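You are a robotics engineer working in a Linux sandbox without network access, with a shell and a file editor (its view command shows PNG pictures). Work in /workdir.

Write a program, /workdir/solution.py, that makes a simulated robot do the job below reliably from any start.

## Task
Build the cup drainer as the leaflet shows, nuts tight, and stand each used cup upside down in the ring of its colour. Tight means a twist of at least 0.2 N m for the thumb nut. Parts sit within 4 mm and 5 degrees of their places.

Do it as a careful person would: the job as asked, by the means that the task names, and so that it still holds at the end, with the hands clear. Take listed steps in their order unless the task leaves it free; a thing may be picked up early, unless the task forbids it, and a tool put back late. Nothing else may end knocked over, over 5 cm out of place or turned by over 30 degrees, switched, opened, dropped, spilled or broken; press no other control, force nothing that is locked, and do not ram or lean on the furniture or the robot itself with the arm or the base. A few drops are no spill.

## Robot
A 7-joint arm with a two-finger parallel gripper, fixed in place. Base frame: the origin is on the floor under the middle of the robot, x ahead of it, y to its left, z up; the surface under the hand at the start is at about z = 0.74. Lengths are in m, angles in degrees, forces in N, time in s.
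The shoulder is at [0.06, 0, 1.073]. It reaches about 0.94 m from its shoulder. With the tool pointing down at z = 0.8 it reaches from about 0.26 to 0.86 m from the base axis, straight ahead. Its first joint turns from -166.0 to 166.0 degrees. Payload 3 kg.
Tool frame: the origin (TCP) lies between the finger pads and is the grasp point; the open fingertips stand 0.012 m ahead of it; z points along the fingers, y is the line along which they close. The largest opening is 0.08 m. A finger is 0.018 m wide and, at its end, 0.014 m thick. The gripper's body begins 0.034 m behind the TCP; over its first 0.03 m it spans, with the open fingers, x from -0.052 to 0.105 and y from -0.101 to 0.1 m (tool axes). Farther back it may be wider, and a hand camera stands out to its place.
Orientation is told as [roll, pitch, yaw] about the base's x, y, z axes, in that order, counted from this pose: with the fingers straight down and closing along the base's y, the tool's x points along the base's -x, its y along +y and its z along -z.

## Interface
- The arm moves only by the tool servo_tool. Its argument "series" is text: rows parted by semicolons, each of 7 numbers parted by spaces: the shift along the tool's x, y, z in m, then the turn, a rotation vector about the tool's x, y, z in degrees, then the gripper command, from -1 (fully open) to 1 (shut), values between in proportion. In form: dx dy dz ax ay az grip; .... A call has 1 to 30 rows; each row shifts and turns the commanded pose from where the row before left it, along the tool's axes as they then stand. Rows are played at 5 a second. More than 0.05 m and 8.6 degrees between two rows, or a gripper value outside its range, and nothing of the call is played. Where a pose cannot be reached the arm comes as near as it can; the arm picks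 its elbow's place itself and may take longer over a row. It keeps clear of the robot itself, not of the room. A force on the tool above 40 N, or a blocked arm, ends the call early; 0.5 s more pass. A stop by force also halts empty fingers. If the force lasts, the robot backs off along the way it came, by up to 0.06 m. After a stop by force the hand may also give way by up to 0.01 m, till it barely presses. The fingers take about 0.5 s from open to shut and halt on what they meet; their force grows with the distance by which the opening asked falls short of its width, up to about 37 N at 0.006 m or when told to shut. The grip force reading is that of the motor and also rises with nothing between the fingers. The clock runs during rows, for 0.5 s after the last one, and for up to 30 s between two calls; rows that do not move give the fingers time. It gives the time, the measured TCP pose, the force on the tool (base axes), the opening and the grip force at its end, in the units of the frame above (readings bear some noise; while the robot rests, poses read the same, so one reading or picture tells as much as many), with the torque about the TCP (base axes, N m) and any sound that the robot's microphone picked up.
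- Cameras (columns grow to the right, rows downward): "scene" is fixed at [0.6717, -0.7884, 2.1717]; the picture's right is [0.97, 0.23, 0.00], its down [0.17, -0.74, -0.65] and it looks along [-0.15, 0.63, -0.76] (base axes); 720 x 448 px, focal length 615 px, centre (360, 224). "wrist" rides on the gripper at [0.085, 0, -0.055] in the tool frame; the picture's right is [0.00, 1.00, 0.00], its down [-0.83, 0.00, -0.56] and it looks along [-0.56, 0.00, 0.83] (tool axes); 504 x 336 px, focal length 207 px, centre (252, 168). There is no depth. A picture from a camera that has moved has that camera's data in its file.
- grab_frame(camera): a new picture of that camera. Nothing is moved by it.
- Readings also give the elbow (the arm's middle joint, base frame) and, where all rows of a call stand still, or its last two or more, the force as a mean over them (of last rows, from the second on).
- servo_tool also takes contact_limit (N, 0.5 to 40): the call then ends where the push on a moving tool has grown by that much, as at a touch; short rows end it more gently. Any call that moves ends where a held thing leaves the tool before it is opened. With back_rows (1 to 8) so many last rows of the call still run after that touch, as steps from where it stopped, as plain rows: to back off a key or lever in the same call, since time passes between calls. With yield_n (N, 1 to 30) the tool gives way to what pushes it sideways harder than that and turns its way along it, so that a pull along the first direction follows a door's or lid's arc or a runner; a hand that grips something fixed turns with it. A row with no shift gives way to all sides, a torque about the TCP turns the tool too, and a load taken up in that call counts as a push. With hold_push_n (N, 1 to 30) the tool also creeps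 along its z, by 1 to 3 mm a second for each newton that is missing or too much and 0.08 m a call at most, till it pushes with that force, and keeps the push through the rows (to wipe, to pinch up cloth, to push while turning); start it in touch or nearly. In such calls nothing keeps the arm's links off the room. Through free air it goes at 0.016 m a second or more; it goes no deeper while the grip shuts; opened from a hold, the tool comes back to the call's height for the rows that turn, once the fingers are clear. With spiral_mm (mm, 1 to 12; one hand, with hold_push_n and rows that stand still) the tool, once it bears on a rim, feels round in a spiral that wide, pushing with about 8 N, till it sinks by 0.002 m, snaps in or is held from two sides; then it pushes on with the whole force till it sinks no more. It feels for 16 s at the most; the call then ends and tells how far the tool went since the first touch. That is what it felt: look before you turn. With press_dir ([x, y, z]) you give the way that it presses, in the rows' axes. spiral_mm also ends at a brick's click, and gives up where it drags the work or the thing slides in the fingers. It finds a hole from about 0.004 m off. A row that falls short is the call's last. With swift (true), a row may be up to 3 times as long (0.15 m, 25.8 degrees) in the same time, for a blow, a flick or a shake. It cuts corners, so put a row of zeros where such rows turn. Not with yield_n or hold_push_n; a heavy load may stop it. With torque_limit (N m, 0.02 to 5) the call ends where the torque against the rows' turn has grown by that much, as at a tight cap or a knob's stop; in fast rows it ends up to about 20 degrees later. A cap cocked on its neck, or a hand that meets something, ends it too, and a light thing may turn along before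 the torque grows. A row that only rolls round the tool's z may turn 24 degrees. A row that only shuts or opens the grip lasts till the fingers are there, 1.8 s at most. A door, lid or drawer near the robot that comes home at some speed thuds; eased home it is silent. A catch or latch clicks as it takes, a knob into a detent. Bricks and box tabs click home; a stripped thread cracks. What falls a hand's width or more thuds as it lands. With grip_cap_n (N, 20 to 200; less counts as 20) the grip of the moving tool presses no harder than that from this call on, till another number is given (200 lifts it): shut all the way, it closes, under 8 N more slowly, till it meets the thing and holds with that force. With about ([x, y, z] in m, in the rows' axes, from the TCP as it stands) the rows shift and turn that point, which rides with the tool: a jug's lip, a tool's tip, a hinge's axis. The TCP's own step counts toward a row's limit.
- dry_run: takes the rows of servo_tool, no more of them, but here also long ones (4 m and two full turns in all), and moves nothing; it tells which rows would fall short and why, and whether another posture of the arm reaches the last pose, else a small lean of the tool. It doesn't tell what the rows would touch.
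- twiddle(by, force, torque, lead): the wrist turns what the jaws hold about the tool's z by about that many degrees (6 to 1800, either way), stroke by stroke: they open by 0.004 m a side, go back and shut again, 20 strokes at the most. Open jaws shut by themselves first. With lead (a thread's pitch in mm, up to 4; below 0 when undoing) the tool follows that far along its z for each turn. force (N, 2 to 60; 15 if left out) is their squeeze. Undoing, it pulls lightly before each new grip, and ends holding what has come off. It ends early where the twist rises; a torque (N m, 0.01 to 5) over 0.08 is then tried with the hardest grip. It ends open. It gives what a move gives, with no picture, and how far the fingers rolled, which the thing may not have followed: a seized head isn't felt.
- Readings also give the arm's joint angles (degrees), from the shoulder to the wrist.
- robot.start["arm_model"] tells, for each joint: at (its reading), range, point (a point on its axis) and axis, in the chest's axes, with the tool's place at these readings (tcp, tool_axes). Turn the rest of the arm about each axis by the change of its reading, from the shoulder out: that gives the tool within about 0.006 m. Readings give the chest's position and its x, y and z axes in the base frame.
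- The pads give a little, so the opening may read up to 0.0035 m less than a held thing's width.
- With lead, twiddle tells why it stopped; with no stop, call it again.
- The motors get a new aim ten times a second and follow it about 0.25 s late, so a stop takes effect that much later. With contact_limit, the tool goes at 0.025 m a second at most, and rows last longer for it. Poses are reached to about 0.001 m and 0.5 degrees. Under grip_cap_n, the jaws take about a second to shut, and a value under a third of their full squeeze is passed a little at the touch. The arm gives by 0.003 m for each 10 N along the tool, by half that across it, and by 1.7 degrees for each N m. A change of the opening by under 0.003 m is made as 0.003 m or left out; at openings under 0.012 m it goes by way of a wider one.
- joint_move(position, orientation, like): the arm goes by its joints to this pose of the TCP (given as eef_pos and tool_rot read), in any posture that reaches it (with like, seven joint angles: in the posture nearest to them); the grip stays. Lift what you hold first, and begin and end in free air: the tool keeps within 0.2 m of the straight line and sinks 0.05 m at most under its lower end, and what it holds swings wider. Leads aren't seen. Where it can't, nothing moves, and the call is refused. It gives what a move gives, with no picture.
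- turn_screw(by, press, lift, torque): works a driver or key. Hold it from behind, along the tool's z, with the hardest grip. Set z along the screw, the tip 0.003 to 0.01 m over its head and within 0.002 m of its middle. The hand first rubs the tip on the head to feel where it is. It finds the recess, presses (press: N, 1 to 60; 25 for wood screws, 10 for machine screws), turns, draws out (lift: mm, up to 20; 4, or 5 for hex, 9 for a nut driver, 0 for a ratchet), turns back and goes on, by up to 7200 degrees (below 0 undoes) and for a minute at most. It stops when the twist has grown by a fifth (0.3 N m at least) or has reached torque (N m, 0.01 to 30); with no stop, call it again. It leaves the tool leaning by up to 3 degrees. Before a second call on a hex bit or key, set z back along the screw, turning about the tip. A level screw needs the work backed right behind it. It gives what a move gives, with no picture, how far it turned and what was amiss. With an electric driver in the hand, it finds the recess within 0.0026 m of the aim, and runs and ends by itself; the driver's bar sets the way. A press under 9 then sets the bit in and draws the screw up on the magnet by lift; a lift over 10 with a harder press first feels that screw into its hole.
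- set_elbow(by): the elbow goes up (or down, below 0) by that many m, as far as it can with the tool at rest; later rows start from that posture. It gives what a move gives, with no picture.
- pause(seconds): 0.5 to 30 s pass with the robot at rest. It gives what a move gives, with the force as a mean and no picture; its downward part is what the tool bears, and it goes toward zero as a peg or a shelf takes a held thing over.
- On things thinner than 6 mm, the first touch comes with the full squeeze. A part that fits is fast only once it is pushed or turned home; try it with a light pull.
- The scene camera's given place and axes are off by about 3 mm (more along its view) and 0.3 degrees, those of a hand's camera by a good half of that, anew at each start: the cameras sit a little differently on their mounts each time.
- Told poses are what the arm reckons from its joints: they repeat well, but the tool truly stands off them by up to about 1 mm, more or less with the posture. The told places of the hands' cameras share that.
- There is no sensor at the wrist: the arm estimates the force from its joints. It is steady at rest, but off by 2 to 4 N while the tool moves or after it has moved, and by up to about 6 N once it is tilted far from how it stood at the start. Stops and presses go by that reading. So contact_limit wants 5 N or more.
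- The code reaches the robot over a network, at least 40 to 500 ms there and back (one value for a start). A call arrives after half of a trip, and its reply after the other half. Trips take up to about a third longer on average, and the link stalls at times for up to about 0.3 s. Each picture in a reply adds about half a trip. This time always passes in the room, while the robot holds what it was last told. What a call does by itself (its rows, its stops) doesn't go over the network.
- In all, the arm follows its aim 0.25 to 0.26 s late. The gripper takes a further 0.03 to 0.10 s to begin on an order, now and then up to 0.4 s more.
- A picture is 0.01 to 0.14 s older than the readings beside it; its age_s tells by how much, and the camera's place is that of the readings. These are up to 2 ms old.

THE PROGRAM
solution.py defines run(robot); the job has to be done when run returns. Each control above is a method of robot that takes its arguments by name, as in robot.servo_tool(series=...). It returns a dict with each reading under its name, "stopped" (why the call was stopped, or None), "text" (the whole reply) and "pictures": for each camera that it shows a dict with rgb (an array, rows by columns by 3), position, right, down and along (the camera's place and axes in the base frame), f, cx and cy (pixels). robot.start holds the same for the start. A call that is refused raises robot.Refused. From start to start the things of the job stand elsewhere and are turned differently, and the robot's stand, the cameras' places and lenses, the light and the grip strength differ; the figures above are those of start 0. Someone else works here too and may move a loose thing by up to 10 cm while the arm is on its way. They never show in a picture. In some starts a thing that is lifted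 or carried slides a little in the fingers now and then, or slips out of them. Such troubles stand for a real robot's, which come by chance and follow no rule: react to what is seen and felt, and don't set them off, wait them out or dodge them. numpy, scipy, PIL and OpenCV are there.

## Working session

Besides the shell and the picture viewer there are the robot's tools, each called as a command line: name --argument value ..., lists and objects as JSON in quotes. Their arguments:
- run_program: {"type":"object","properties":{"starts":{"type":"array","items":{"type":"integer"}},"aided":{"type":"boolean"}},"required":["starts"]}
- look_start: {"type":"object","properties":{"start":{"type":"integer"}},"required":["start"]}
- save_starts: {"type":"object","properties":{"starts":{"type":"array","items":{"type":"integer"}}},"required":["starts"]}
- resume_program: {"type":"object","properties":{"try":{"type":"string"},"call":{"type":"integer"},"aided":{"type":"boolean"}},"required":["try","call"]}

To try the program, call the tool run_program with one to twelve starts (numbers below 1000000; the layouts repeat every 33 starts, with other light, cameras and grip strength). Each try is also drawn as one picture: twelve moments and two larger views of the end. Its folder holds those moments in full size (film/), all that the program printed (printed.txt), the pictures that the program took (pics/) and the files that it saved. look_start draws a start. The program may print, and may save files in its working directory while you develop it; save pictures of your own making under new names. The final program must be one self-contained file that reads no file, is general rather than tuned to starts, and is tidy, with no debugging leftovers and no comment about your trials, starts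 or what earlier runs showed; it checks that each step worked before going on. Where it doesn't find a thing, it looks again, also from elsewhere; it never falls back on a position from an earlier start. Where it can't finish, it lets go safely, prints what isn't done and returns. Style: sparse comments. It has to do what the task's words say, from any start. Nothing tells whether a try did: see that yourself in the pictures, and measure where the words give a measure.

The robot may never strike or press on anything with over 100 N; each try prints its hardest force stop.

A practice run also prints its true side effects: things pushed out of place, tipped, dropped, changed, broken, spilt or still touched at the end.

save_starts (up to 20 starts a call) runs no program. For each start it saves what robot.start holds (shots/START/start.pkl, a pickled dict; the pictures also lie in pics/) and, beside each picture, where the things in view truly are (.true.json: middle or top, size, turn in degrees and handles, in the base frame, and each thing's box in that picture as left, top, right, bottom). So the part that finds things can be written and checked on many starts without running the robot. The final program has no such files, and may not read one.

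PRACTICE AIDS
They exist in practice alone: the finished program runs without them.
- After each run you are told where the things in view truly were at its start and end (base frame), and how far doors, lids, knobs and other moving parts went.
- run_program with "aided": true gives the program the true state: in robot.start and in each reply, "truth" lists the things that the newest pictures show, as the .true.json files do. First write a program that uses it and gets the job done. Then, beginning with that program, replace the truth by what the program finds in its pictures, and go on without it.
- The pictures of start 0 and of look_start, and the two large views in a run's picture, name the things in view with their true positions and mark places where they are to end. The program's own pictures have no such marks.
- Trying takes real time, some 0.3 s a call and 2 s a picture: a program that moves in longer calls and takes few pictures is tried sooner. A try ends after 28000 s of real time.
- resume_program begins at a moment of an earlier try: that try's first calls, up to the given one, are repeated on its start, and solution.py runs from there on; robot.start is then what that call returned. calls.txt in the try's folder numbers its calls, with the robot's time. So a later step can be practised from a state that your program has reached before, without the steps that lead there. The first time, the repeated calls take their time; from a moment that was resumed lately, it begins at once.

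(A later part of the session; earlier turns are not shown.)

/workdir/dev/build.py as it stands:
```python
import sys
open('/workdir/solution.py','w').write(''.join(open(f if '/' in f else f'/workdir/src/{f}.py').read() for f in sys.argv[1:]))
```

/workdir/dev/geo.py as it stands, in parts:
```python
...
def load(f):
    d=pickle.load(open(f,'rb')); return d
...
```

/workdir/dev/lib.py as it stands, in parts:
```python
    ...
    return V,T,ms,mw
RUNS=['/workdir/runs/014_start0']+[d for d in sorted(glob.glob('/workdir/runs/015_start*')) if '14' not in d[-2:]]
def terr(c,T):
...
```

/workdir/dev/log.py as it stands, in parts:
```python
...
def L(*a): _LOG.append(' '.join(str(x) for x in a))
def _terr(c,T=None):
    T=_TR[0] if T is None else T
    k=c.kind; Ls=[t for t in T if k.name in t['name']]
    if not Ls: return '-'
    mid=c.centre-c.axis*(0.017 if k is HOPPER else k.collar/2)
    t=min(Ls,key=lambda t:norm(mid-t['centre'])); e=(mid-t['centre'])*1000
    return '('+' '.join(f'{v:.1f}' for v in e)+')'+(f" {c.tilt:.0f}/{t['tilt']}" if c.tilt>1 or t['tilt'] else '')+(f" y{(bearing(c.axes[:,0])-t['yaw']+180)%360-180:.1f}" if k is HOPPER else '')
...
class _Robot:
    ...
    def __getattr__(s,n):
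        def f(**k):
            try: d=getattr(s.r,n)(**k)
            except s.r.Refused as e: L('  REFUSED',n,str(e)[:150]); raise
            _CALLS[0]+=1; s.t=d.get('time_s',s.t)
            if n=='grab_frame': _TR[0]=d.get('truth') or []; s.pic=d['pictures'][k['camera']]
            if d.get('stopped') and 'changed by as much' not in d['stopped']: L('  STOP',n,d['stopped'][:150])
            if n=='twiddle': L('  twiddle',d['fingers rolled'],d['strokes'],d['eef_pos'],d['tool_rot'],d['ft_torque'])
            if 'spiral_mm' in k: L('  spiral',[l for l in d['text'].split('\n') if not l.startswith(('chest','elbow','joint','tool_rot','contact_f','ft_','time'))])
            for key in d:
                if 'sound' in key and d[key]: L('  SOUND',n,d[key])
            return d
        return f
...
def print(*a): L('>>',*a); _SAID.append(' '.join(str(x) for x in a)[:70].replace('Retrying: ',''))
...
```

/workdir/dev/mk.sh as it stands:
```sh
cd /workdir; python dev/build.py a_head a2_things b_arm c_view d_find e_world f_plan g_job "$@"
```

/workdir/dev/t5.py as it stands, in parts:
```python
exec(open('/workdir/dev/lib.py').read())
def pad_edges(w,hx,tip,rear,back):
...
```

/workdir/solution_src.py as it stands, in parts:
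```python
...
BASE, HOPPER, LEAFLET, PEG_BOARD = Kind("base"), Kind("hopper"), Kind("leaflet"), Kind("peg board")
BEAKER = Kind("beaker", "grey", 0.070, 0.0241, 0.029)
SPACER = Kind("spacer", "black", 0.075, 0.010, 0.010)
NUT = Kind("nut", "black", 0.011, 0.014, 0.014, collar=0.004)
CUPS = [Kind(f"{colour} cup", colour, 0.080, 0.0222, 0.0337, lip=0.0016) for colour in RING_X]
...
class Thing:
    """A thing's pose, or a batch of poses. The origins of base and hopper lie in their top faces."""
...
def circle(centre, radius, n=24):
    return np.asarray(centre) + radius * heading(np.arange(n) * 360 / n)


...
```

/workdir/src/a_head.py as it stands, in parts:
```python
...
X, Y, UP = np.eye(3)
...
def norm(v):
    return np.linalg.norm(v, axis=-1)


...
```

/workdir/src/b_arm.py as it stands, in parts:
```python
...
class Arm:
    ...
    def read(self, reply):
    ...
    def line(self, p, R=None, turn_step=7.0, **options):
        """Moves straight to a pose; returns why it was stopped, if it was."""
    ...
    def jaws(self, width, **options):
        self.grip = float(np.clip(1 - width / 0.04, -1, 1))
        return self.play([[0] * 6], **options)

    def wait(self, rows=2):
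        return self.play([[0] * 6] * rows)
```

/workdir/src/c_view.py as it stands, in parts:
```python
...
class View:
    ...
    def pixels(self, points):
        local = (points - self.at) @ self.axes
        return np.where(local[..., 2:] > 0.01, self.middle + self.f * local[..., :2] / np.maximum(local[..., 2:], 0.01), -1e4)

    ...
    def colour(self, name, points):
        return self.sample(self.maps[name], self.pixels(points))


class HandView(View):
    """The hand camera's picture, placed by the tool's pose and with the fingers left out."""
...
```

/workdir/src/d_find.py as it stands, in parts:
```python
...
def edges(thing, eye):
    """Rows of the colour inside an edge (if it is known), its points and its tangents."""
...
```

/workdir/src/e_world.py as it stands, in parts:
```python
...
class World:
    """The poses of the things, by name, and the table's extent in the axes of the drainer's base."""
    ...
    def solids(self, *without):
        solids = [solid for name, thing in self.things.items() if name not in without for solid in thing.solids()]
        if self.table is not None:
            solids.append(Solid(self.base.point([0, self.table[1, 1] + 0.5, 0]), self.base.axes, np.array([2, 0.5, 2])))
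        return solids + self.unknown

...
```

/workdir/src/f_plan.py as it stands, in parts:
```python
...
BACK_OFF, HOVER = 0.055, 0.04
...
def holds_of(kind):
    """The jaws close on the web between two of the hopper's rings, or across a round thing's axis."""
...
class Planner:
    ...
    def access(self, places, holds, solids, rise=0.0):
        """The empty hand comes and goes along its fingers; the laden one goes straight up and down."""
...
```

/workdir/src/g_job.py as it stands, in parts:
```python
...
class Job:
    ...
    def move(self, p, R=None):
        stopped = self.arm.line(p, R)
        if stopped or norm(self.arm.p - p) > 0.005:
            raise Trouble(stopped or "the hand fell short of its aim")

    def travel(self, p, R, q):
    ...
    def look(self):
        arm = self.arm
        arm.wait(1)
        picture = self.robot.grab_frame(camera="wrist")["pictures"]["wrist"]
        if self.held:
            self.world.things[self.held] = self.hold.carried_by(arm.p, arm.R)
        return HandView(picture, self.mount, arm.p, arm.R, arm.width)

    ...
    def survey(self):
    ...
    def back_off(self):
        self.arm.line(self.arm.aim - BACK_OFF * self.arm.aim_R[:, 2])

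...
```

run_program --starts '[3]' --aided true

```text
start 3: the program ran to its end; ended at 1923 s after 1325 calls; force stops 0; side effects: drainer cup orange broken; drainer cup teal broken; picture: runs/018_start3/film.png
truly, at the start (base frame, m): catch beaker middle [0.632, 0.442, 0.775], turned -157.0 degrees; drain hopper middle [0.397, 0.304, 0.765], turned -44.0 degrees; spacer tube middle [0.532, 0.165, 0.777], turned -55.0 degrees; spacer tube middle [0.684, 0.186, 0.777], turned 48.0 degrees; used orange cup middle [0.308, 0.548, 0.78], turned -140.0 degrees; used teal cup middle [0.442, 0.617, 0.78], turned -94.0 degrees; used green cup middle [0.214, 0.458, 0.78], turned 122.0 degrees; thumb nut middle [0.639, 0.274, 0.757], turned 152.0 degrees; thumb nut middle [0.591, 0.135, 0.747], turned -44.0 degrees
truly, at the end (base frame, m): catch beaker middle [0.481, 0.397, 0.795], turned -161.0 degrees; drain hopper middle [0.481, 0.395, 0.86], turned -45.0 degrees; spacer tube middle [0.581, 0.295, 0.797], turned -25.0 degrees; spacer tube middle [0.38, 0.497, 0.797], turned 79.0 degrees; used orange cup middle [0.424, 0.453, 0.918], turned -139.0 degrees; used teal cup middle [0.461, 0.395, 0.901], turned -161.0 degrees; used green cup middle [0.539, 0.336, 0.917], turned -99.0 degrees; thumb nut middle [0.581, 0.296, 0.884], turned 107.0 degrees; thumb nut middle [0.38, 0.496, 0.884], turned 15.0 degrees; peg board middle [0.67, 0.278, 0.753], turned -38.0 degrees; red mailer left inner wall middle [0.664, 0.105, 0.742], turned to 0.0 degrees (shut 90.0, open 0.0); drainer leaflet middle [0.701, 0.618, 0.873], turned -44.0 degrees; red mailer left wall top middle [0.687, 0.082, 0.742], turned to 0.5 degrees (shut 90.0, open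 0.0); red mailer left back ear middle [0.776, 0.113, 0.742], turned to 0.1 degrees (shut 90.0, open 0.0); red mailer left outer wall middle [0.71, 0.059, 0.741], turned to -0.0 degrees (shut 90.0, open 0.0); red mailer left lid wing middle [0.845, 0.167, 0.742], turned to 0.0 degrees (shut 90.0, open 0.0)
truly, parts that move: red mailer left inner wall turns from 90 (shut) to 0 (open) degrees: 0 at the start, 0 to 0.1 on the way, 0 at the end; red mailer left wall top turns from 90 (shut) to 0 (open) degrees: 0 at the start, -0.3 to 1.2 on the way, 0.5 at the end; red mailer left outer wall turns from 90 (shut) to 0 (open) degrees: -0 at the start, -0.1 to 0.4 on the way, -0 at the end; red mailer left back ear turns from 90 (shut) to 0 (open) degrees: 0 at the start, 0 to 0.1 on the way, 0.1 at the end; red mailer left front ear turns from 90 (shut) to 0 (open) degrees: -0 at the start, -0.1 to 0.1 on the way, 0 at the end; red mailer left lid wing turns from 90 (shut) to 0 (open) degrees: 0 at the start, 0 to 0 on the way, 0 at the end; red mailer back wall turns from 90 (shut) to 0 (open) degrees: -0 at the start, -0 to -0 on the way, -0 at the end; red mailer lid turns from 90 (shut) to 0 (open) degrees: -0 at the start, -0 to -0 on the way, 0 at the end
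ach | the teal cup is out of the hand's reach | the teal cup is out of the hand's reach | the teal cup is out of the hand's reach | the teal cup is out of the hand's reach | the teal cup is out of the hand's reach | the teal cup is out of the hand's reach | the teal cup is out of the hand's reach | the teal cup is out of the hand's reach | the teal cup is out of the hand's reach | the teal cup is out of the hand's reach | the teal cup is out of the hand's reach | Not done: not in place: teal cup
```

```bash
cd /workdir; cat runs/018_start3/log.txt | cut -c1-200 | head -150
```

```text
 find hopper True 0.86/5.5 (0.8 -0.0 0.2) y-0.2
 find orange cup True 0.78/4.0 (0.1 0.5 1.1)
 find teal cup True 0.77/3.7 (0.2 0.0 1.6)
 find green cup True 0.87/3.8 (0.3 -0.0 1.4)
 find beaker True 0.74/3.3 (0.4 -0.1 0.2)
 find first spacer True 0.84/5.5 (0.3 -0.9 1.0)
 find second spacer True 0.79/5.7 (0.1 -0.2 1.0)
 find first nut True 0.87/5.7 (0.8 -0.9 1.0)
 find second nut True 0.77/5.5 (0.3 -0.8 1.1)
[c17 v5 t20 cpu14] transfer beaker
[c17 v5 t20 cpu15] take [ 0.  0. 20.] lean-0.0 side0.0 yaw80 tilt-0 roll-0 cost0.1 q [ 38  52   0  82   0  47 -42]
  watch v6 0.82/1.0 (0.1 -0.4 0.5)
  watch v7 0.61/1.0 (-0.1 -0.6 0.4)
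  hold v8 0.64/0.7 [ 0.6  0.2 20.5] lean0.5 side-0.3 w 0.0552 (0.6 -0.4 0.1)
[c30 v8 t48 cpu15] put base [0.    0.    0.035] tilt0
  hold v9 0.48/0.7 [ 0.6  0.2 20.2] lean0.3 side-0.2 w 0.0552 (0.4 0.1 0.3) 0/1
  sighted base [-0.3  0.1 -0.3] -0.08
  lower True [-0.2  0.4  1.1] yaw75 tilt1 roll0 F [0.4 1.5 3.5]
  left v10 0.58/1.0 off [-0.1  0.5  0.7] (-0.1 -0.6 0.5)
[c42 v10 t60 cpu15] transfer first spacer
[c42 v10 t60 cpu17] take [ 0.   0.  27.5] lean-0.0 side0.0 yaw62 tilt0 roll0 cost0.1 q [ 17  39   0 103   0  38 -45]
  watch v11 0.89/1.0 (-0.0 -0.8 1.1)
  watch v12 0.90/1.0 (-0.0 -0.8 0.6)
  hold v13 0.90/0.7 [-1.   0.3 28.5] lean0.5 side-0.3 w 0.0201 (0.7 -0.2 -0.6)
[c56 v13 t78 cpu17] put base [-0.142  0.     0.085] tilt0
  hold v14 0.92/0.7 [-1.4  0.4 28.5] lean0.7 side-0.4 w 0.0201 (0.6 0.4 0.1) 0/1
  sighted base [-0.2 -0.5 -0.2] 0.02
  lower True [-0.   0.7  0.6] yaw94 tilt1 roll0 F [1.6 4.5 1.7]
  left v15 0.47/0.9 off [-0.1  1.  -0.5] (0.8 -0.2 -0.2)
[c69 v15 t94 cpu18] transfer second spacer
[c69 v15 t94 cpu19] take [ 0.   0.  27.5] lean-0.0 side0.0 yaw131 tilt-0 roll-0 cost0.2 q [  19   21    0  137    0   22 -111]
  watch v16 0.73/1.0 (0.0 -0.1 0.7)
  watch v17 0.77/1.0 (0.1 -0.2 0.3)
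  hold v18 0.87/0.7 [-0.3  0.2 28.5] lean1.3 side0.0 w 0.0195 (-0.5 -0.8 -0.7) 1/0
[c83 v18 t112 cpu19] put base [0.142 0.    0.085] tilt0
  hold v19 0.80/0.7 [ 0.3  0.2 28. ] lean0.5 side-0.1 w 0.0192 (0.5 -1.0 -0.1) 1/1
  sighted base [-0.1 -0.3 -0.1] 0.03
  lower True [-0.3  0.2 -0. ] yaw158 tilt0 roll0 F [-0.1  1.6  0.5]
  left v20 0.59/0.9 off [-0.2  0.  -0.4] (0.4 -1.1 -0.0)
[c95 v20 t126 cpu20] transfer hopper
[c95 v20 t126 cpu20] take [ 0. 41.  1.] lean-0.0 side0.0 yaw46 tilt-0 roll0 cost0.4 q [ 37  21   0 144   0  15  -9]
  watch v21 0.93/1.0 (0.6 -0.1 -0.0) y-0.2
  watch v22 0.80/0.5 (0.5 -0.1 0.1) y-0.2
  hold v23 0.82/0.6 [ 0.4 41.3  0.9] lean-0.1 side-0.1 w 0.0195 (0.1 -0.3 -0.0) y-0.3
[c109 v23 t144 cpu20] put base [0.    0.    0.117] tilt0
  hold v24 0.82/0.6 [ 0.5 41.3  0.9] lean-0.2 side-0.1 w 0.0195 (0.1 -0.1 -0.0) y0.1
  sighted base [-0.5 -0.  -0.4] -0.01
  lower True [0.9 0.  1.6] yaw45 tilt0 roll-0 F [ 1.3  0.9 -0.4]
  left v25 0.93/1.0 off [1.  0.1 0.8] (-0.1 -0.2 0.4) y-0.0
[c121 v25 t159 cpu21] transfer first nut
[c121 v25 t159 cpu21] take [0. 0. 5.] lean-0.0 side0.0 yaw58 tilt-0 roll0 cost0.2 q [ 14  34   0 125   0  21 -44]
  watch v26 0.89/1.0 (0.6 -1.1 0.5)
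  watch v27 0.64/1.0 (0.6 -1.0 0.2)
  hold v28 0.90/0.6 [-1.3  0.3  6.3] lean1.7 side0.0 w 0.0276 (0.3 0.1 -1.4) 2/0
[c134 v28 t173 cpu22] put hopper [-0.142  0.     0.016] tilt0
  hold v29 0.45/0.6 [-1.4  0.1  6.3] lean2.3 side-0.1 w 0.0276 (0.1 0.4 -1.1) 1/2
  sighted hopper [ 0.9 -0.4 -0.2] -0.03
  lower False [-0.2 -0.1  7.3] yaw145 tilt2 roll-0 F [0.4 0.1 2.3]
  hold v30 0.39/0.6 [-1.6  0.2  6.4] lean1.7 side-0.1 w 0.0276 (-0.1 0.1 -1.2) 1/3
  sighted hopper [ 0.9 -0.1 -0.3] -0.02
  lower False [-1.  -0.2  7. ] yaw145 tilt2 roll0 F [0.1 1.8 2.5]
  lower False [-0.2 -0.7  7.7] yaw145 tilt2 roll0 F [-0.3  1.3  2.3]
  lower False [-0.4 -0.9  7.8] yaw145 tilt1 roll0 F [0.4 0.5 2.9]
  hold v31 0.45/0.6 [-1.6  0.2  6.3] lean2.0 side-0.2 w 0.0276 (0.1 0.1 -0.9) 1/2
  sighted hopper [ 1.  -0.1 -0.3] -0.04
  lower False [-0.  -0.3  7.4] yaw145 tilt2 roll0 F [1.5 0.6 3. ]
  lower True [-1.   0.7 -0.7] yaw145 tilt2 roll0 F [1.3 4.1 2.9]
  left v32 0.70/1.0 off [-1.7 -0.1 -0.8] (0.9 0.1 -1.1)
[c165 v32 t207 cpu22] tighten first nut
  twiddle 720.0 5 [0.3808, 0.4965, 0.8991] [0.2, 0.0, -45.7] [-0.04, 0.19, -0.02]
  twiddle 720.0 6 [0.3809, 0.496, 0.8989] [-0.3, 0.1, 75.0] [0.09, 0.12, 0.04]
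  twiddle 720.0 5 [0.3811, 0.4969, 0.8978] [0.1, 0.0, -45.8] [0.01, 0.26, 0.0]
  STOP twiddle the twist at the wrist rose to the torque asked for
  twiddle 230.0 5 [0.3809, 0.4958, 0.8992] [0.0, 0.2, 78.1] [-0.05, 0.49, -0.05]
  STOP servo_tool stopped in row 8: the torque grew by the amount asked; the commanded pose is now the measured one
 tightened [0.3806 0.4963 0.8857] (0.6 0.3 -0.3)
[c188 v33 t426 cpu23] transfer second nut
[c188 v33 t426 cpu23] take [0. 0. 9.] lean20.0 side0.0 yaw171 tilt20 roll0 cost2.2 q [  21   50    2   86   10   61 -154]
  watch v34 0.69/1.0 (0.5 -1.1 0.7)
  watch v35 0.77/1.0 (0.5 -1.0 0.5)
  hold v36 0.44/0.5 [-1.3  0.   9.7] lean20.0 side0.2 w 0.0273 (-1.2 -0.7 -0.1)
[c203 v36 t444 cpu23] put hopper [0.142 0.    0.016] tilt0
  hold v37 0.01/0.5 [-1.4  0.   9.8] lean20.2 side0.3 w 0.0273 (-0.9 0.4 -1.0) 0/1
  sighted hopper [ 0.4 -1.8 -0.3] -0.13
  lower False [-0.4 -0.3  8.5] yaw155 tilt20 roll-0 F [1.4 0.8 1.7]
  hold v38 0.00/0.5 [-1.7  0.2 10.1] lean19.6 side0.4 w 0.0273 (-1.2 0.3 0.1)
  sighted hopper [ 0.2 -1.7 -0.3] -0.13
  lower False [0.5 0.4 8.5] yaw155 tilt20 roll-0 F [2.2 0.8 0.7]
  lower False [-0.3 -0.2  8.3] yaw155 tilt20 roll-0 F [1.7 0.7 0.7]
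  lower False [-0.2  0.3  8.4] yaw155 tilt20 roll-0 F [3.4 1.  0. ]
  hold v39 0.10/0.5 [-2.   0.2 10.2] lean18.8 side0.4 w 0.0273 (-1.4 0.0 -0.5)
  sighted hopper [ 0.3 -1.7 -0.3] -0.11
  lower False [-0.6  0.5  7. ] yaw155 tilt19 roll-0 F [1.2 2.3 1.1]
  lower False [-0.6  1.4  7. ] yaw155 tilt19 roll-0 F [0.8 4.3 2.9]
  lower False [-0.2 -0.5  8.2] yaw155 tilt19 roll-0 F [ 1.4  2.7 -0.4]
  lower False [-0.5  0.3  8.2] yaw155 tilt19 roll-0 F [1.4 1.6 1.2]
  hold v40 0.05/0.5 [-2.1  0.2 10.1] lean17.1 side0.4 w 0.0273 (-1.6 0.1 -0.2) 2/0
  sighted hopper [ 0.3 -1.8 -0.4] -0.11
  lower False [-0.9 -0.3  8.5] yaw155 tilt17 roll-0 F [1.4 0.  1. ]
  lower False [-0.3 -0.2  8.6] yaw155 tilt17 roll-0 F [1.9 2.2 1.3]
  lower False [-0.7 -0.7  8.7] yaw155 tilt17 roll-0 F [0.4 1.3 1.9]
  lower False [-1.1 -0.6  6.9] yaw155 tilt17 roll-0 F [0.9 0.8 1.2]
  hold v41 0.24/0.5 [-2.6  0.1 10.7] lean17.4 side0.3 w 0.0273 (-2.3 1.1 -0.8) 0/2
  sighted hopper [ 0.4 -1.5 -0.2] -0.12
  lower True [-0.   0.6 -0.6] yaw155 tilt17 roll-0 F [1.9 2.  1.3]
  left v42 0.57/1.0 off [-0.8  1.2 -0.2] (0.6 -1.2 -0.5)
[c260 v42 t501 cpu24] tighten second nut
  twiddle 720.0 5 [0.5816, 0.2952, 0.8987] [-0.2, -0.2, -45.7] [0.18, 0.26, -0.07]
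  twiddle 720.0 6 [0.582, 0.2951, 0.898] [0.3, 0.9, 47.5] [0.09, 0.18, -0.07]
  twiddle 720.0 5 [0.582, 0.2949, 0.8982] [0.0, -0.1, -45.4] [0.26, 0.38, -0.02]
  STOP twiddle the twist at the wrist rose to the torque asked for
  twiddle 46.0 2 [0.5811, 0.2956, 0.9001] [0.0, 0.1, -7.1] [0.18, 0.26, -0.05]
  STOP servo_tool stopped in row 8: the torque grew by the amount asked; the commanded pose is now the measured one
 tightened [0.5812 0.2956 0.8859] (0.2 -0.4 -0.1)
[c283 v43 t705 cpu24] transfer orange cup
[c283 v43 t705 cpu27] take [12.5  0.  21.7] lean30.0 side0.0 yaw-98 tilt30 roll0 cost1.6 q [  69   47   -1   86   -7   77 -191]
  watch v44 0.54/1.0 (0.7 1.1 0.2)
  watch v45 0.77/1.0 (0.7 0.8 0.1)
  hold v46 0.64/0.7 [11.9  0.1 22.4] lean28.7 side0.2 w 0.0561 (1.1 0.8 0.4) 1/0
[c299 v46 t727 cpu27] put base [ 0.4   -0.12   0.008] tilt81
  hold v47 0.71/0.7 [12.   0.4 22.5] lean28.6 side0.1 w 0.0552 (0.6 -0.3 0.1) 81/82
  lower True [ 0.7 -0.2  4.5] yaw-97 tilt-52 roll-2 F [2.1 2.  0.8]
[c315 v48 t752 cpu30] SEARCH orange cup
 find orange cup True 0.50/3.0 (-1.9 11.5 1.2) 82/81
  left v51 0.47/1.0 off [-16.7  -0.3   3.9] (-1.9 11.5 1.2) 82/81
[c327 v51 t767 cpu31] transfer orange cup
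[c327 v51 t767 cpu31] take [19.2  0.  16.1] lean-130.0 side0.0 yaw93 tilt-48 roll-1 cost1.8 q [ 24  47  -9 100 -47  60 -41]
  watch v52 0.34/1.0 (-3.0 8.5 0.3) 83/81
  watch v53 0.64/1.0 (-1.3 -0.4 -1.6) 81/81
  hold v54 0.65/0.8 [19.7  0.1 16.2] lean-128.0 side0.3 w 0.0429 (-0.5 0.0 -2.2) 79/81
[c341 v54 t784 cpu31] put hopper [-0.082  0.     0.04 ] tilt180
  hold v55 0.45/0.8 [19.4  0.2 16.2] lean-128.2 side0.5 w 0.0429 (-1.9 -1.6 0.9) 180/176
  sighted hopper [ 0.9 -0.8 -0.6] -0.13
  lower False [0.  1.2 8.5] yaw-175 tilt52 roll0 F [ 2.6  1.9 -0.5]
  hold v56 0.52/0.8 [19.2  0.3 15.9] lean-127.8 side0.5 w 0.0429 (-2.3 -1.8 0.8) 179/177
  sighted hopper [ 1.3 -1.  -0.7] -0.11
  lower False [-0.3  0.4  8.7] yaw-174 tilt52 roll1 F [ 2.9  1.6 -2.6]
  lower False [0.1 0.9 7.6] yaw-174 tilt52 roll1 F [ 2.2  1.3 -2.1]
  lower False [-0.   0.4  6.6] yaw-174 tilt52 roll1 F [ 0.9  0.9 -3.8]
  hold v57 0.61/0.8 [17.6  1.3 15.5] lean-130.2 side0.9 w 0.0429 (-4.4 -2.0 2.3) 178/173
  sighted hopper [ 1.1 -0.8 -0.5] -0.15
  lower False [-0.7  0.3  5.3] yaw-174 tilt50 roll1 F [ 2.7 -0.5 -1.8]
  lower False [0.3 0.7 4.6] yaw-174 tilt50 roll1 F [ 3.3  1.3 -0.3]
  lower False [-0.9  0.9  4.8] yaw-174 tilt50 roll1 F [ 4.3  1.4 -0.8]
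  lower False [-0.5  0.8  5.1] yaw-174 tilt50 roll1 F [ 3.4  2.  -0.2]
  hold v58 0.49/0.8 [17.6  0.4 15.2] lean-130.8 side0.6 w 0.0429 (-6.7 -0.9 0.5) 179/165
  sighted hopper [ 1.1 -0.7 -0.7] -0.09
  lower False [-0.6  0.7  5.8] yaw-175 tilt49 roll1 F [2.  1.2 0.2]
  lower False [-0.2  0.4  6.9] yaw-175 tilt49 roll1 F [3.2 0.9 0.4]
  lower False [0.  0.5 6.7] yaw-174 tilt49 roll1 F [ 2.   1.6 -2. ]
```

```bash
cd /workdir; cat runs/018_start3/log.txt | cut -c1-150 | tail -n +150 | grep -v "lower False\|sighted\|out of the hand\|transfer" | awk '!/^  hold/ || ++n%3==0' | head -70; ls -la --time-style=full-iso runs/015_start*/calls.txt | awk '{print $7}' | tr '\n' ' '; ls -la --time-style=full-iso runs/018_start3/v0{01,05,25,33,43,54}.pkl | awk '{print $7}'
```

```text
  lower True [-0.7  0.3  2.9] yaw-175 tilt50 roll0 F [ 1.7  2.8 -0.6]
  left v60 0.78/0.7 off [-5.6 -0.5  0.6] (-6.2 -1.3 -1.8) 180/159
[c401 v60 t846 cpu32] take [ 0.  0. 25.] lean-180.0 side0.0 yaw100 tilt-0 roll0 cost0.1 q [ 52  14   0 120   0  46 -49]
  watch v61 0.39/0.7 (-8.8 -2.4 -2.2) 180/159
  watch v62 0.35/0.8 (-9.3 -2.4 -2.3) 180/159
[c415 v63 t863 cpu33] put hopper [-0.082  0.     0.04 ] tilt180
  hold v64 0.17/0.8 [-1.2  0.5 27.6] lean179.2 side0.3 w 0.0432 (-1.6 -0.1 5.8) 179/174
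  hold v67 0.08/0.8 [-0.7  1.5 27. ] lean-179.3 side0.8 w 0.042 (-2.2 0.1 5.6) 180/174
>> Retrying: the orange cup does not go into its place
  hold v70 0.19/0.8 [-0.6  2.9 26.6] lean-178.4 side1.6 w 0.0411 (-3.2 2.2 6.0) 180/172
[c485 v70 t931 cpu33] put hopper [-0.082  0.     0.04 ] tilt180
  hold v73 0.27/0.8 [ 1.5  2.9 28.7] lean-174.8 side1.4 w 0.0411 (-3.7 0.1 3.2) 178/171
  lower True [-0.4  1.1  3.5] yaw95 tilt6 roll1 F [2.8 2.9 2. ]
  left v76 0.66/0.6 off [-0.8  2.1  0.5] (-0.7 1.9 -0.5) 180/162
[c542 v76 t987 cpu37] take [ 8.6  0.  23.5] lean20.0 side0.0 yaw-172 tilt20 roll-0 cost0.9 q [  53   61    3   60   13   73 -139]
  watch v77 0.57/1.0 (0.6 0.6 0.5)
  watch v78 0.58/1.0 (0.5 0.2 -0.4)
  hold v79 0.59/0.7 [ 8.8  1.9 24.1] lean20.6 side0.2 w 0.0567 (0.8 -2.5 -0.0)
[c556 v79 t1007 cpu37] put base [ 0.4   -0.12   0.008] tilt81
  lower True [-0.   0.6  3.9] yaw-98 tilt-60 roll-1 F [ 1.6  1.3 -0.5]
  left v81 0.66/1.0 off [-7.   1.4  1.5] (0.9 1.1 -1.1) 81/81
[c572 v81 t1027 cpu38] take [19.2  0.  16.1] lean-130.0 side0.0 yaw82 tilt-49 roll0 cost1.8 q [ 23  52  -8  90 -41  68 -39]
  watch v82 0.67/1.0 (0.3 -0.1 0.1) 82/81
  watch v83 0.74/1.0 (0.2 -0.1 0.2) 82/81
[c588 v84 t1046 cpu38] put hopper [0.   0.   0.04] tilt180
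  hold v85 0.47/0.8 [20.4 -2.1 16.6] lean-128.6 side-0.6 w 0.0447 (-1.5 1.2 4.6) 179/178
  hold v88 0.34/0.8 [21.8 -1.5 16.2] lean-125.0 side-0.5 w 0.045 (-3.9 1.8 -0.1) 178/167
>> Retrying: the teal cup does not go into its place
  hold v91 0.16/0.8 [19.8 -0.6 16. ] lean-122.1 side-0.4 w 0.0438 (-6.9 1.4 0.8) 180/164
[c659 v91 t1118 cpu39] put hopper [0.   0.   0.04] tilt180
  hold v94 0.04/0.8 [18.9 -0.7 17.4] lean-121.7 side0.0 w 0.0438 (3.5 11.1 -0.8) 178/156
  lower True [-0.1  0.6  3. ] yaw85 tilt60 roll0 F [ 1.4  3.7 -1.6]
[c709 v96 t1171 cpu40] SEARCH teal cup
 find teal cup False  
 find teal cup True 0.49/3.6 (0.0 -2.7 -3.1) 88/111
  left v107 0.62/1.0 off [  0.3  15.5 -14.7] (0.0 -2.7 -3.1) 88/111
[c751 v107 t1224 cpu46] take [-23.5   0.   17.6] lean-70.0 side0.0 yaw78 tilt18 roll1 cost0.9 q [ 38  12   4 133  26  21 -59]
  watch v108 0.23/0.8 (0.2 -2.7 -4.0) 90/111
  watch v109 0.01/0.5 (0.4 -0.6 -4.1) 92/111
[c766 v110 t1245 cpu47] put base [ 0.4   -0.12   0.008] tilt81
  hold v111 0.00/0.7 [-23.4  -0.2  16.8] lean-68.9 side-0.3 w 0.0549 (-1.5 -2.7 -3.4) 81/103
>> Retrying: the hand fell short of its aim
[c774 v112 t1254 cpu49] put base [ 0.4   -0.12   0.008] tilt81
>> Retrying: the hand fell short of its aim
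  hold v114 0.00/0.7 [-23.6   0.   16.7] lean-68.8 side-0.1 w 0.0546 (-1.4 -2.4 -4.7) 81/103
[c782 v114 t1263 cpu51] put base [ 0.4   -0.12   0.008] tilt81
>> Retrying: the hand fell short of its aim
[c790 v116 t1272 cpu53] put base [ 0.4   -0.12   0.008] tilt81
  hold v117 0.00/0.7 [-23.8   0.1  16.8] lean-68.8 side-0.1 w 0.0549 (-1.1 -2.4 -5.5) 81/105
>> Retrying: the hand fell short of its aim
[c803 v118 t1285 cpu54] take [19.2  0.  16.1] lean-130.0 side0.0 yaw100 tilt-49 roll0 cost1.9 q [ 25  44 -11 103 -53  56 -43]
[c809 v119 t1292 cpu54] SEARCH teal cup
 find teal cup True 0.79/3.0 (0.7 -1.0 0.8) 81/80
>> Retrying: not where it was: teal cup
>> Retrying: the teal cup has slipped out
[c824 v123 t1310 cpu55] SEARCH teal cup
 find teal cup True 0.79/3.0 (-0.5 -0.3 7.9) 80/80
[c840 v126 t1329 cpu56] take [19.2  0.  16.1] lean-130.0 side0.0 yaw97 tilt-50 roll1 cost2.0 q [ 27  47 -11 100 -52  57 -41]
  watch v127 0.82/1.0 (-0.8 -1.1 2.3) 80/80
  watch v128 0.86/1.0 (-0.5 -1.3 1.1) 80/80
[c853 v129 t1345 cpu56] put hopper [0.   0.   0.04] tilt180
  hold v130 0.55/0.8 [18.1 -0.5 18.3] lean-130.9 side0.7 w 0.0441 (-1.0 -1.0 -0.5) 180/177
  lower True [0.4 0.8 3.5] yaw177 tilt53 roll2 F [ 3.6  2.3 -1.8]
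[c885 v133 t1380 cpu57] SEARCH teal cup
 find teal cup True 0.49/2.8 (-8.1 -0.3 -0.9) 80/110
  left v136 0.60/0.8 off [-26.6   1.1 -13.5] (-8.1 -0.3 -0.9) 80/110
[c900 v136 t1400 cpu60] take [23.5  0.  17.6] lean70.0 side0.0 yaw-1 tilt-10 roll-0 cost0.3 q [ 40  20   1 114   9  54  37]
  watch v137 0.61/1.0 (-7.3 -0.7 0.1) 82/110
  watch v138 0.32/1.0 (-6.5 -0.7 1.0) 83/110
  hold v139 0.39/0.7 [23.1  1.  17.3] lean70.1 side-0.5 w 0.0456 (-5.5 0.3 0.9) 82/125
00:00:00.000000000 00:00:00.000000000 00:00:00.000000000 00:00:00.000000000 00:00:00.000000000 00:00:00.000000000 00:00:00.000000000 00:00:00.000000000 00:00:00.000000000 00:00:00.000000000 00:00:00.000000000 04:52:32.488346460
04:52:44.462507848
04:55:12.317736088
05:00:05.256761980
05:05:02.355638151
05:06:18.040841605
```

```bash
cd /workdir; cat >> dev/lib.py <<'E'
KINDS={k.name:k for k in [BASE,HOPPER,LEAFLET,PEG_BOARD,BEAKER,SPACER,NUT]+CUPS}
def loadv(D,n,mount=None):
    d=pickle.load(open(f'{D}/v{n:03d}.pkl','rb')); d['pic']['rgb']=cv2.imdecode(d['pic']['rgb'],1)
    v=HandView(d['pic'],d['mount'] if mount is None else mount,d['p'],d['R'],d['w']); v.d=d
    w=World(); w.table=d['table']; w.things={n:Thing(KINDS[t['kind']],t['centre'],t['axes']) for n,t in d['things'].items()}
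    return v,w
def draw(v,things,sc=1.0):
    im=cv2.resize(np.ascontiguousarray(v.d['pic']['rgb'][...,::-1]),None,fx=sc,fy=sc,interpolation=cv2.INTER_CUBIC if sc>1 else cv2.INTER_AREA)
    for t in things:
        if t.kind in (LEAFLET,PEG_BOARD): continue
        for c,p,_ in edges(t,v.at):
            for u in (v.pixels(p)+0.5)*sc-0.5: cv2.circle(im,tuple(np.rint(u).astype(int).tolist()),0 if sc<1.5 else 1,(255,0,255),-1)
    return im
def sheet(ims,cols,out='/workdir/view/a.png'):
    ims=ims+[0*ims[0]]*(-len(ims)%cols); cv2.imwrite(out,np.vstack([np.hstack(ims[i:i+cols]) for i in range(0,len(ims),cols)]))
E
cat > dev/sv.py <<'E'
exec(open('/workdir/dev/lib.py').read())
D=glob.glob('/workdir/runs/'+sys.argv[1])[0]; sc=float(sys.argv[2]); ims=[]
for a in sys.argv[4:]:
    n=int(a.rstrip('-')); v,w=loadv(D,n); im=draw(v,[] if a.endswith('-') else w.things.values(),sc); cv2.putText(im,str(n),(4,14),0,0.5,(0,255,255),1); ims.append(im)
sheet(ims,int(sys.argv[3]))
E
python dev/sv.py 018_start3 1 3 45- 46- 48- 52 54- 55
```

```text
(no output)
```

View /workdir/view/a.png

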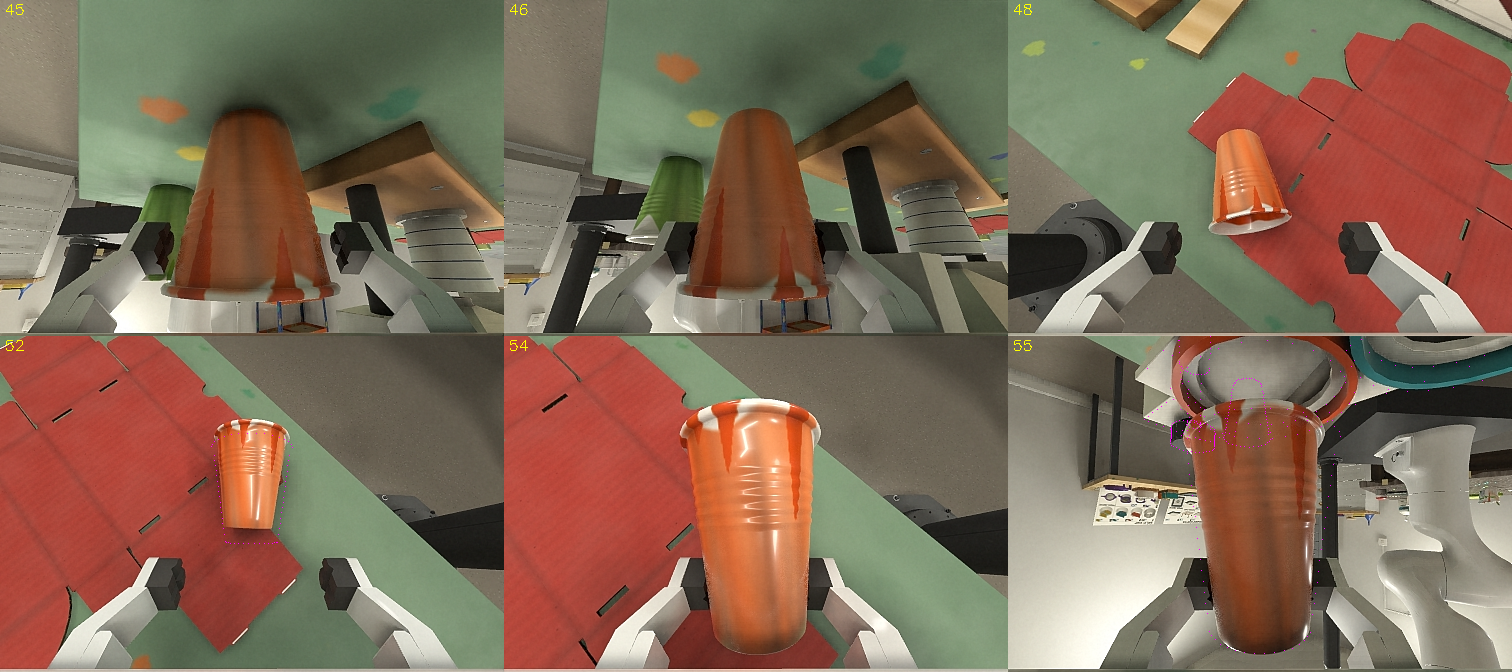

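```bash
cd /workdir; grep -n "green cup" runs/018_start3/log.txt | head -3; awk '/transfer green cup/{f=1} f' runs/018_start3/log.txt | grep -v "out of the hand\|transfer teal\|sighted"| cut -c1-140 | head -22
python - <<'E'
s=open('/workdir/dev/log.py').read()
s=s.replace("""            for key in d:
                if 'sound' in key and d[key]: L('  SOUND',n,d[key])
""","""            if n!='grab_frame':
                for l in d['text'].split('\\n'):
                    if l and not l.startswith(('time_s','eef_pos','tool_rot','contact_force','ft_torque','grip_width','gripper_force','joint angles','elbow','chest','mean force','fingers rolled','strokes','stopped')): L('  TEXT',n,l[:200])
""")
open('/workdir/dev/log.py','w').write(s)
E
cat > dev/x4.py <<'E'
def _exp(job):
    job.survey(); arm=job.arm
    T=job.robot.start['truth']; b=[t for t in T if 'teal' in t['name']][0]['centre']
    mode=MODES[min(MODES,key=lambda k:norm(np.array(k)-b[:2]))]
    for kind,m in zip(CUPS,mode):
        H=holds_of(kind); acc=job.planner.access(job.world.things[kind.name][None],H,job.world.solids(kind.name))[0]; h=np.argmin(acc.cost+H.costs); a=acc[h]
        arm.jaws(0.08,grip_cap_n=200); job.travel(a.p-BACK_OFF*a.R[:,2]+HOVER*UP,a.R,a.q); job.move(a.p-BACK_OFF*a.R[:,2]); job.move(a.p)
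        out=[]
        def rd(): out.append((round(arm.width*1e3,1),arm.reply['gripper_force']))
        if m[0]=='pos':
            for w in m[1:]: arm.jaws(w/1e3); arm.wait(); rd()
        else:
            arm.jaws(0,grip_cap_n=m[1]); rd(); arm.wait(); rd()
            if m[2]: arm.read(job.robot.pause(seconds=m[2])); rd()
        job.move(a.p+0.02*UP); rd(); job.look(); e=_terr(job.world.things[kind.name]); arm.line(a.p,contact_limit=6); arm.jaws(0.08); arm.wait(); job.back_off()
        print(kind.colour[0],m,out[:2]); print(out[2:],e)
Job.build=_exp
E
python - <<'E'
import json,glob
M={0:[('pos',66,62),('pos',63,59),('cap',20,0)],9:[('pos',64,60,56),('cap',20,20),('cap',200,0)],13:[('pos',65,61,57,53),('pos',58),('pos',60)],29:[('cap',20,0),('cap',25,0),('cap',20,0)]}
out={}
for s,m in M.items():
    T=json.load(open(glob.glob(f'/workdir/shots/{s}/pics/*scene.true.json')[0])); T=T if isinstance(T,list) else T['things']
    out[tuple([t for t in T if 'teal' in t['name']][0]['centre'][:2])]=m
open('/workdir/dev/x4.py','a').write(f'MODES={out}\n'); print(out.keys())
E
sh dev/mk.sh dev/log.py dev/x4.py
```

```text
4: find green cup True 0.87/3.8 (0.3 -0.0 1.4)
473:[c1265 v196 t1839 cpu92] transfer green cup
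482:[c1296 v201 t1889 cpu100] transfer green cup
[c1265 v196 t1839 cpu92] transfer green cup
[c1265 v196 t1839 cpu95] take [12.5  0.  21.7] lean30.0 side0.0 yaw-132 tilt30 roll0 cost0.7 q [  67   29    1  118   10   61 -167]
  watch v197 0.51/1.0 (1.0 0.2 0.5)
  watch v198 0.70/1.0 (1.2 0.4 0.0)
  hold v199 0.74/0.7 [12.  -0.5 24.3] lean31.2 side0.0 w 0.0585 (-0.6 -0.3 -1.1) 1/0
[c1281 v199 t1863 cpu96] put base [ 0.4   -0.12   0.008] tilt81
  hold v200 0.74/0.7 [11.8 -0.8 24.5] lean31.7 side-0.1 w 0.0582 (-0.4 1.1 -1.4) 81/80
  lower True [ 1.  -0.3  1.5] yaw-100 tilt-49 roll-0 F [ 2.1  1.6 -0.1]
  left v201 0.61/1.0 off [ 1.6 -0.3  2.5] (0.5 0.4 -1.1) 80/80
[c1296 v201 t1889 cpu100] transfer green cup
[c1296 v201 t1889 cpu100] take [19.2  0.  16.1] lean-130.0 side0.0 yaw80 tilt-50 roll0 cost1.9 q [ 22  54  -8  86 -40  72 -40]
  watch v202 0.66/1.0 (0.2 -0.5 0.1) 81/80
  watch v203 0.72/1.0 (0.1 -0.6 0.6) 81/80
  hold v204 0.60/0.8 [19.3 -1.3 16.9] lean-130.4 side-0.1 w 0.0465 (1.4 -1.1 0.2) 82/80
[c1312 v204 t1908 cpu101] put hopper [0.082 0.    0.04 ] tilt180
  hold v205 0.37/0.8 [19.6 -1.9 16.7] lean-130.0 side-0.1 w 0.0465 (1.3 1.4 -0.8) 179/178
  lower True [ 0.1  0.4 -0. ] yaw155 tilt50 roll0 F [ 3.3  1.1 -0.3]
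  left v206 0.66/0.7 off [-0.7 -0.6 -0.3] (0.2 -0.4 -0.6) 180/180
>> Not done: not in place: teal cup
end 1923.1 cpu 101.41224595999999
dict_keys([(0.315, 0.561), (0.41, 0.61), (0.624, 0.43), (0.372, 0.662)])
```

run_program --starts '[0,9,13,29]' --aided true

```text
start 0: the program ran to its end; ended at 79 s after 60 calls; force stops 0; side effects: drainer cup teal broken; drainer cup green broken; picture: runs/019_start0/film.png
truly, at the start (base frame, m): catch beaker middle [0.53, 0.139, 0.775], turned 65.0 degrees; drain hopper middle [0.381, 0.291, 0.765], turned -44.0 degrees; spacer tube middle [0.544, 0.026, 0.777], turned 55.0 degrees; spacer tube middle [0.71, 0.38, 0.777], turned 96.0 degrees; used orange cup middle [0.503, 0.571, 0.78], turned -19.0 degrees; used teal cup middle [0.315, 0.561, 0.78], turned -12.0 degrees; used green cup middle [0.229, 0.473, 0.78], turned -65.0 degrees; thumb nut middle [0.789, 0.294, 0.747], turned 24.0 degrees; thumb nut middle [0.69, 0.188, 0.747], turned -1.0 degrees
truly, at the end (base frame, m): catch beaker middle [0.53, 0.139, 0.775], turned 65.0 degrees; drain hopper middle [0.381, 0.291, 0.765], turned -44.0 degrees; spacer tube middle [0.544, 0.026, 0.777], turned 55.0 degrees; spacer tube middle [0.71, 0.38, 0.777], turned 96.0 degrees; used orange cup middle [0.439, 0.637, 0.78], turned -16.0 degrees; used teal cup middle [0.315, 0.562, 0.78], turned -11.0 degrees; used green cup middle [0.23, 0.473, 0.78], turned -65.0 degrees; thumb nut middle [0.789, 0.294, 0.747], turned 24.0 degrees; thumb nut middle [0.69, 0.188, 0.747], turned -1.0 degrees
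truly, parts that move: red mailer left inner wall turns from 90 (shut) to 0 (open) degrees: 0 at the start, 0 to 0 on the way, 0 at the end; red mailer left wall top turns from 90 (shut) to 0 (open) degrees: 0 at the start, 0 to 0 on the way, 0 at the end; red mailer left back ear turns from 90 (shut) to 0 (open) degrees: 0 at the start, 0 to 0 on the way, 0 at the end; red mailer left outer wall turns from 90 (shut) to 0 (open) degrees: -0 at the start, -0 to -0 on the way, -0 at the end; red mailer left lid wing turns from 90 (shut) to 0 (open) degrees: 0 at the start, 0 to 0 on the way, 0 at the end; red mailer left front ear turns from 90 (shut) to 0 (open) degrees: -0 at the start, -0 to -0 on the way, -0 at the end; red mailer back wall turns from 90 (shut) to 0 (open) degrees: -0 at the start, -0 to -0 on the way, -0 at the end
o ('pos', 66, 62) [(66.1, 0.0), (61.9, 0.0)] | [(61.9, 0.0)] (63.0 -65.8 1.0) | t ('pos', 63, 59) [(63.0, 0.7), (59.1, 2.1)] | [(56.0, 24.9)] (-0.4 -1.0 -14.4) | g ('cap', 20, 0) [(59.6, 16.7), (57.1, 17.5)] | [(55.7, 16.5)] (-0.1 0.0 -18.8)

start 9: the program ran to its end; ended at 106 s after 63 calls; force stops 0; side effects: drainer cup green broken; picture: runs/019_start9/film.png
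truly, at the start (base frame, m): catch beaker middle [0.598, 0.083, 0.775], turned -54.0 degrees; drain hopper middle [0.377, 0.295, 0.765], turned -34.0 degrees; spacer tube middle [0.594, 0.194, 0.777], turned -143.0 degrees; spacer tube middle [0.807, 0.253, 0.777], turned 24.0 degrees; used orange cup middle [0.299, 0.547, 0.78], turned 19.0 degrees; used teal cup middle [0.41, 0.61, 0.78], turned -138.0 degrees; used green cup middle [0.238, 0.463, 0.78], turned -130.0 degrees; thumb nut middle [0.641, 0.327, 0.747], turned 18.0 degrees; thumb nut middle [0.61, 0.424, 0.747], turned -129.0 degrees
truly, at the end (base frame, m): catch beaker middle [0.598, 0.083, 0.775], turned -54.0 degrees; drain hopper middle [0.377, 0.295, 0.765], turned -34.0 degrees; spacer tube middle [0.594, 0.194, 0.777], turned -143.0 degrees; spacer tube middle [0.807, 0.253, 0.777], turned 24.0 degrees; used orange cup middle [0.299, 0.546, 0.78], turned 19.0 degrees; used teal cup middle [0.41, 0.61, 0.78], turned -138.0 degrees; used green cup middle [0.238, 0.463, 0.78], turned -130.0 degrees; thumb nut middle [0.641, 0.327, 0.747], turned 18.0 degrees; thumb nut middle [0.61, 0.424, 0.747], turned -129.0 degrees
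truly, parts that move: red mailer left inner wall turns from 90 (shut) to 0 (open) degrees: 0 at the start, 0 to 0 on the way, 0 at the end; red mailer left wall top turns from 90 (shut) to 0 (open) degrees: 0 at the start, 0 to 0 on the way, 0 at the end; red mailer left front ear turns from 90 (shut) to 0 (open) degrees: -0 at the start, -0 to -0 on the way, -0 at the end; red mailer left outer wall turns from 90 (shut) to 0 (open) degrees: -0 at the start, -0 to -0 on the way, -0 at the end; red mailer left back ear turns from 90 (shut) to 0 (open) degrees: 0 at the start, 0 to 0 on the way, 0 at the end; red mailer front wall turns from 90 (shut) to 0 (open) degrees: 0 at the start, 0 to 0 on the way, 0 at the end
o ('pos', 64, 60, 56) [(64.3, 0.6), (61.9, 6.1)] | [(59.8, 13.4), (59.8, 13.6)] (-0.0 -0.4 -18.6) | t ('cap', 20, 20) [(57.8, 16.3), (57.8, 16.5)] | [(57.8, 16.5), (57.8, 16.1)] (0.3 -0.2 -19.0) | g ('cap', 200, 0) [(56.1, 21.6), (55.4, 19.7)] | [(55.4, 20.1)] (-0.4 -0.4 -19.4)

start 13: the program ran to its end; ended at 110 s after 65 calls; force stops 0; side effects: none; picture: runs/019_start13/film.png
truly, at the start (base frame, m): catch beaker middle [0.771, 0.244, 0.775], turned 149.0 degrees; drain hopper middle [0.387, 0.274, 0.765], turned 121.0 degrees; spacer tube middle [0.64, 0.332, 0.777], turned 92.0 degrees; spacer tube middle [0.67, 0.172, 0.777], turned -122.0 degrees; used orange cup middle [0.327, 0.574, 0.78], turned 123.0 degrees; used teal cup middle [0.624, 0.43, 0.78], turned -83.0 degrees; used green cup middle [0.212, 0.48, 0.78], turned 13.0 degrees; thumb nut middle [0.536, 0.523, 0.747], turned 38.0 degrees; thumb nut middle [0.552, 0.151, 0.747], turned 25.0 degrees
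truly, at the end (base frame, m): catch beaker middle [0.771, 0.244, 0.775], turned 149.0 degrees; drain hopper middle [0.387, 0.274, 0.765], turned 121.0 degrees; spacer tube middle [0.64, 0.332, 0.777], turned 92.0 degrees; spacer tube middle [0.67, 0.172, 0.777], turned -122.0 degrees; used orange cup middle [0.328, 0.574, 0.78], turned 123.0 degrees; used teal cup middle [0.596, 0.494, 0.78], turned -83.0 degrees; used green cup middle [0.213, 0.48, 0.78], turned 13.0 degrees; thumb nut middle [0.536, 0.523, 0.747], turned 38.0 degrees; thumb nut middle [0.552, 0.151, 0.747], turned 25.0 degrees; drainer leaflet middle [0.639, 0.656, 0.873], turned -43.0 degrees
truly, parts that move: red mailer left inner wall turns from 90 (shut) to 0 (open) degrees: 0 at the start, 0 to 0 on the way, 0 at the end; red mailer left wall top turns from 90 (shut) to 0 (open) degrees: 0 at the start, 0 to 0 on the way, 0 at the end; red mailer left outer wall turns from 90 (shut) to 0 (open) degrees: -0 at the start, -0 to -0 on the way, -0 at the end; red mailer left back ear turns from 90 (shut) to 0 (open) degrees: 0 at the start, 0 to 0 on the way, 0 at the end; red mailer left front ear turns from 90 (shut) to 0 (open) degrees: -0 at the start, -0 to -0 on the way, -0 at the end; red mailer left lid wing turns from 90 (shut) to 0 (open) degrees: 0 at the start, 0 to 0 on the way, 0 at the end; red mailer back wall turns from 90 (shut) to 0 (open) degrees: -0 at the start, -0 to -0 on the way, -0 at the end
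o ('pos', 65, 61, 57, 53) [(65.0, 0.0), (62.4, 3.8)] | [(60.0, 12.5), (57.1, 15.1), (57.1, 15.1)] (-0.3 0.2 -18.9) | t ('pos', 58) [(58.1, 0.0), (58.1, 0.0)] | [] (29.0 -63.8 0.7) | g ('pos', 60) [(61.7, 5.2), (61.7, 4.7)] | [] (0.3 -0.1 -19.2)

start 29: the program ran to its end; ended at 93 s after 56 calls; force stops 0; side effects: drainer cup orange broken; drainer cup teal broken; picture: runs/019_start29/film.png
truly, at the start (base frame, m): catch beaker middle [0.523, 0.081, 0.775], turned 73.0 degrees; drain hopper middle [0.396, 0.26, 0.765], turned -41.0 degrees; spacer tube middle [0.513, 0.481, 0.777], turned 60.0 degrees; spacer tube middle [0.56, 0.136, 0.777], turned 36.0 degrees; used orange cup middle [0.45, 0.567, 0.78], turned 8.0 degrees; used teal cup middle [0.372, 0.662, 0.78], turned 141.0 degrees; used green cup middle [0.232, 0.44, 0.78], turned 30.0 degrees; thumb nut middle [0.614, 0.415, 0.747], turned -42.0 degrees; thumb nut middle [0.647, 0.187, 0.757], turned -102.0 degrees
truly, at the end (base frame, m): catch beaker middle [0.523, 0.081, 0.775], turned 73.0 degrees; drain hopper middle [0.396, 0.26, 0.765], turned -41.0 degrees; spacer tube middle [0.513, 0.481, 0.777], turned 60.0 degrees; spacer tube middle [0.56, 0.136, 0.777], turned 36.0 degrees; used orange cup middle [0.45, 0.567, 0.78], turned 8.0 degrees; used teal cup middle [0.372, 0.662, 0.78], turned 141.0 degrees; used green cup middle [0.233, 0.44, 0.78], turned 30.0 degrees; thumb nut middle [0.614, 0.415, 0.747], turned -42.0 degrees; thumb nut middle [0.647, 0.187, 0.757], turned -102.0 degrees
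truly, parts that move: red mailer left inner wall turns from 90 (shut) to 0 (open) degrees: 0 at the start, 0 to 0 on the way, 0 at the end; red mailer left wall top turns from 90 (shut) to 0 (open) degrees: 0 at the start, 0 to 0 on the way, 0 at the end; red mailer left outer wall turns from 90 (shut) to 0 (open) degrees: -0 at the start, -0 to -0 on the way, -0 at the end; red mailer left back ear turns from 90 (shut) to 0 (open) degrees: 0 at the start, 0 to 0 on the way, 0 at the end; red mailer left front ear turns from 90 (shut) to 0 (open) degrees: -0 at the start, -0 to -0 on the way, -0 at the end; red mailer left lid wing turns from 90 (shut) to 0 (open) degrees: 0 at the start, 0 to 0 on the way, 0 at the end; red mailer back wall turns from 90 (shut) to 0 (open) degrees: -0 at the start, -0 to -0 on the way, -0 at the end
o ('cap', 20, 0) [(54.8, 18.0), (52.5, 17.7)] | [(52.5, 17.6)] (0.5 -0.5 -18.6) | t ('cap', 25, 0) [(56.2, 19.9), (53.3, 18.1)] | [(52.9, 17.6)] (0.0 -0.7 -19.1) | g ('cap', 20, 0) [(58.5, 17.8), (58.5, 17.7)] | [(58.5, 18.2)] (0.3 -0.5 -17.9)
```

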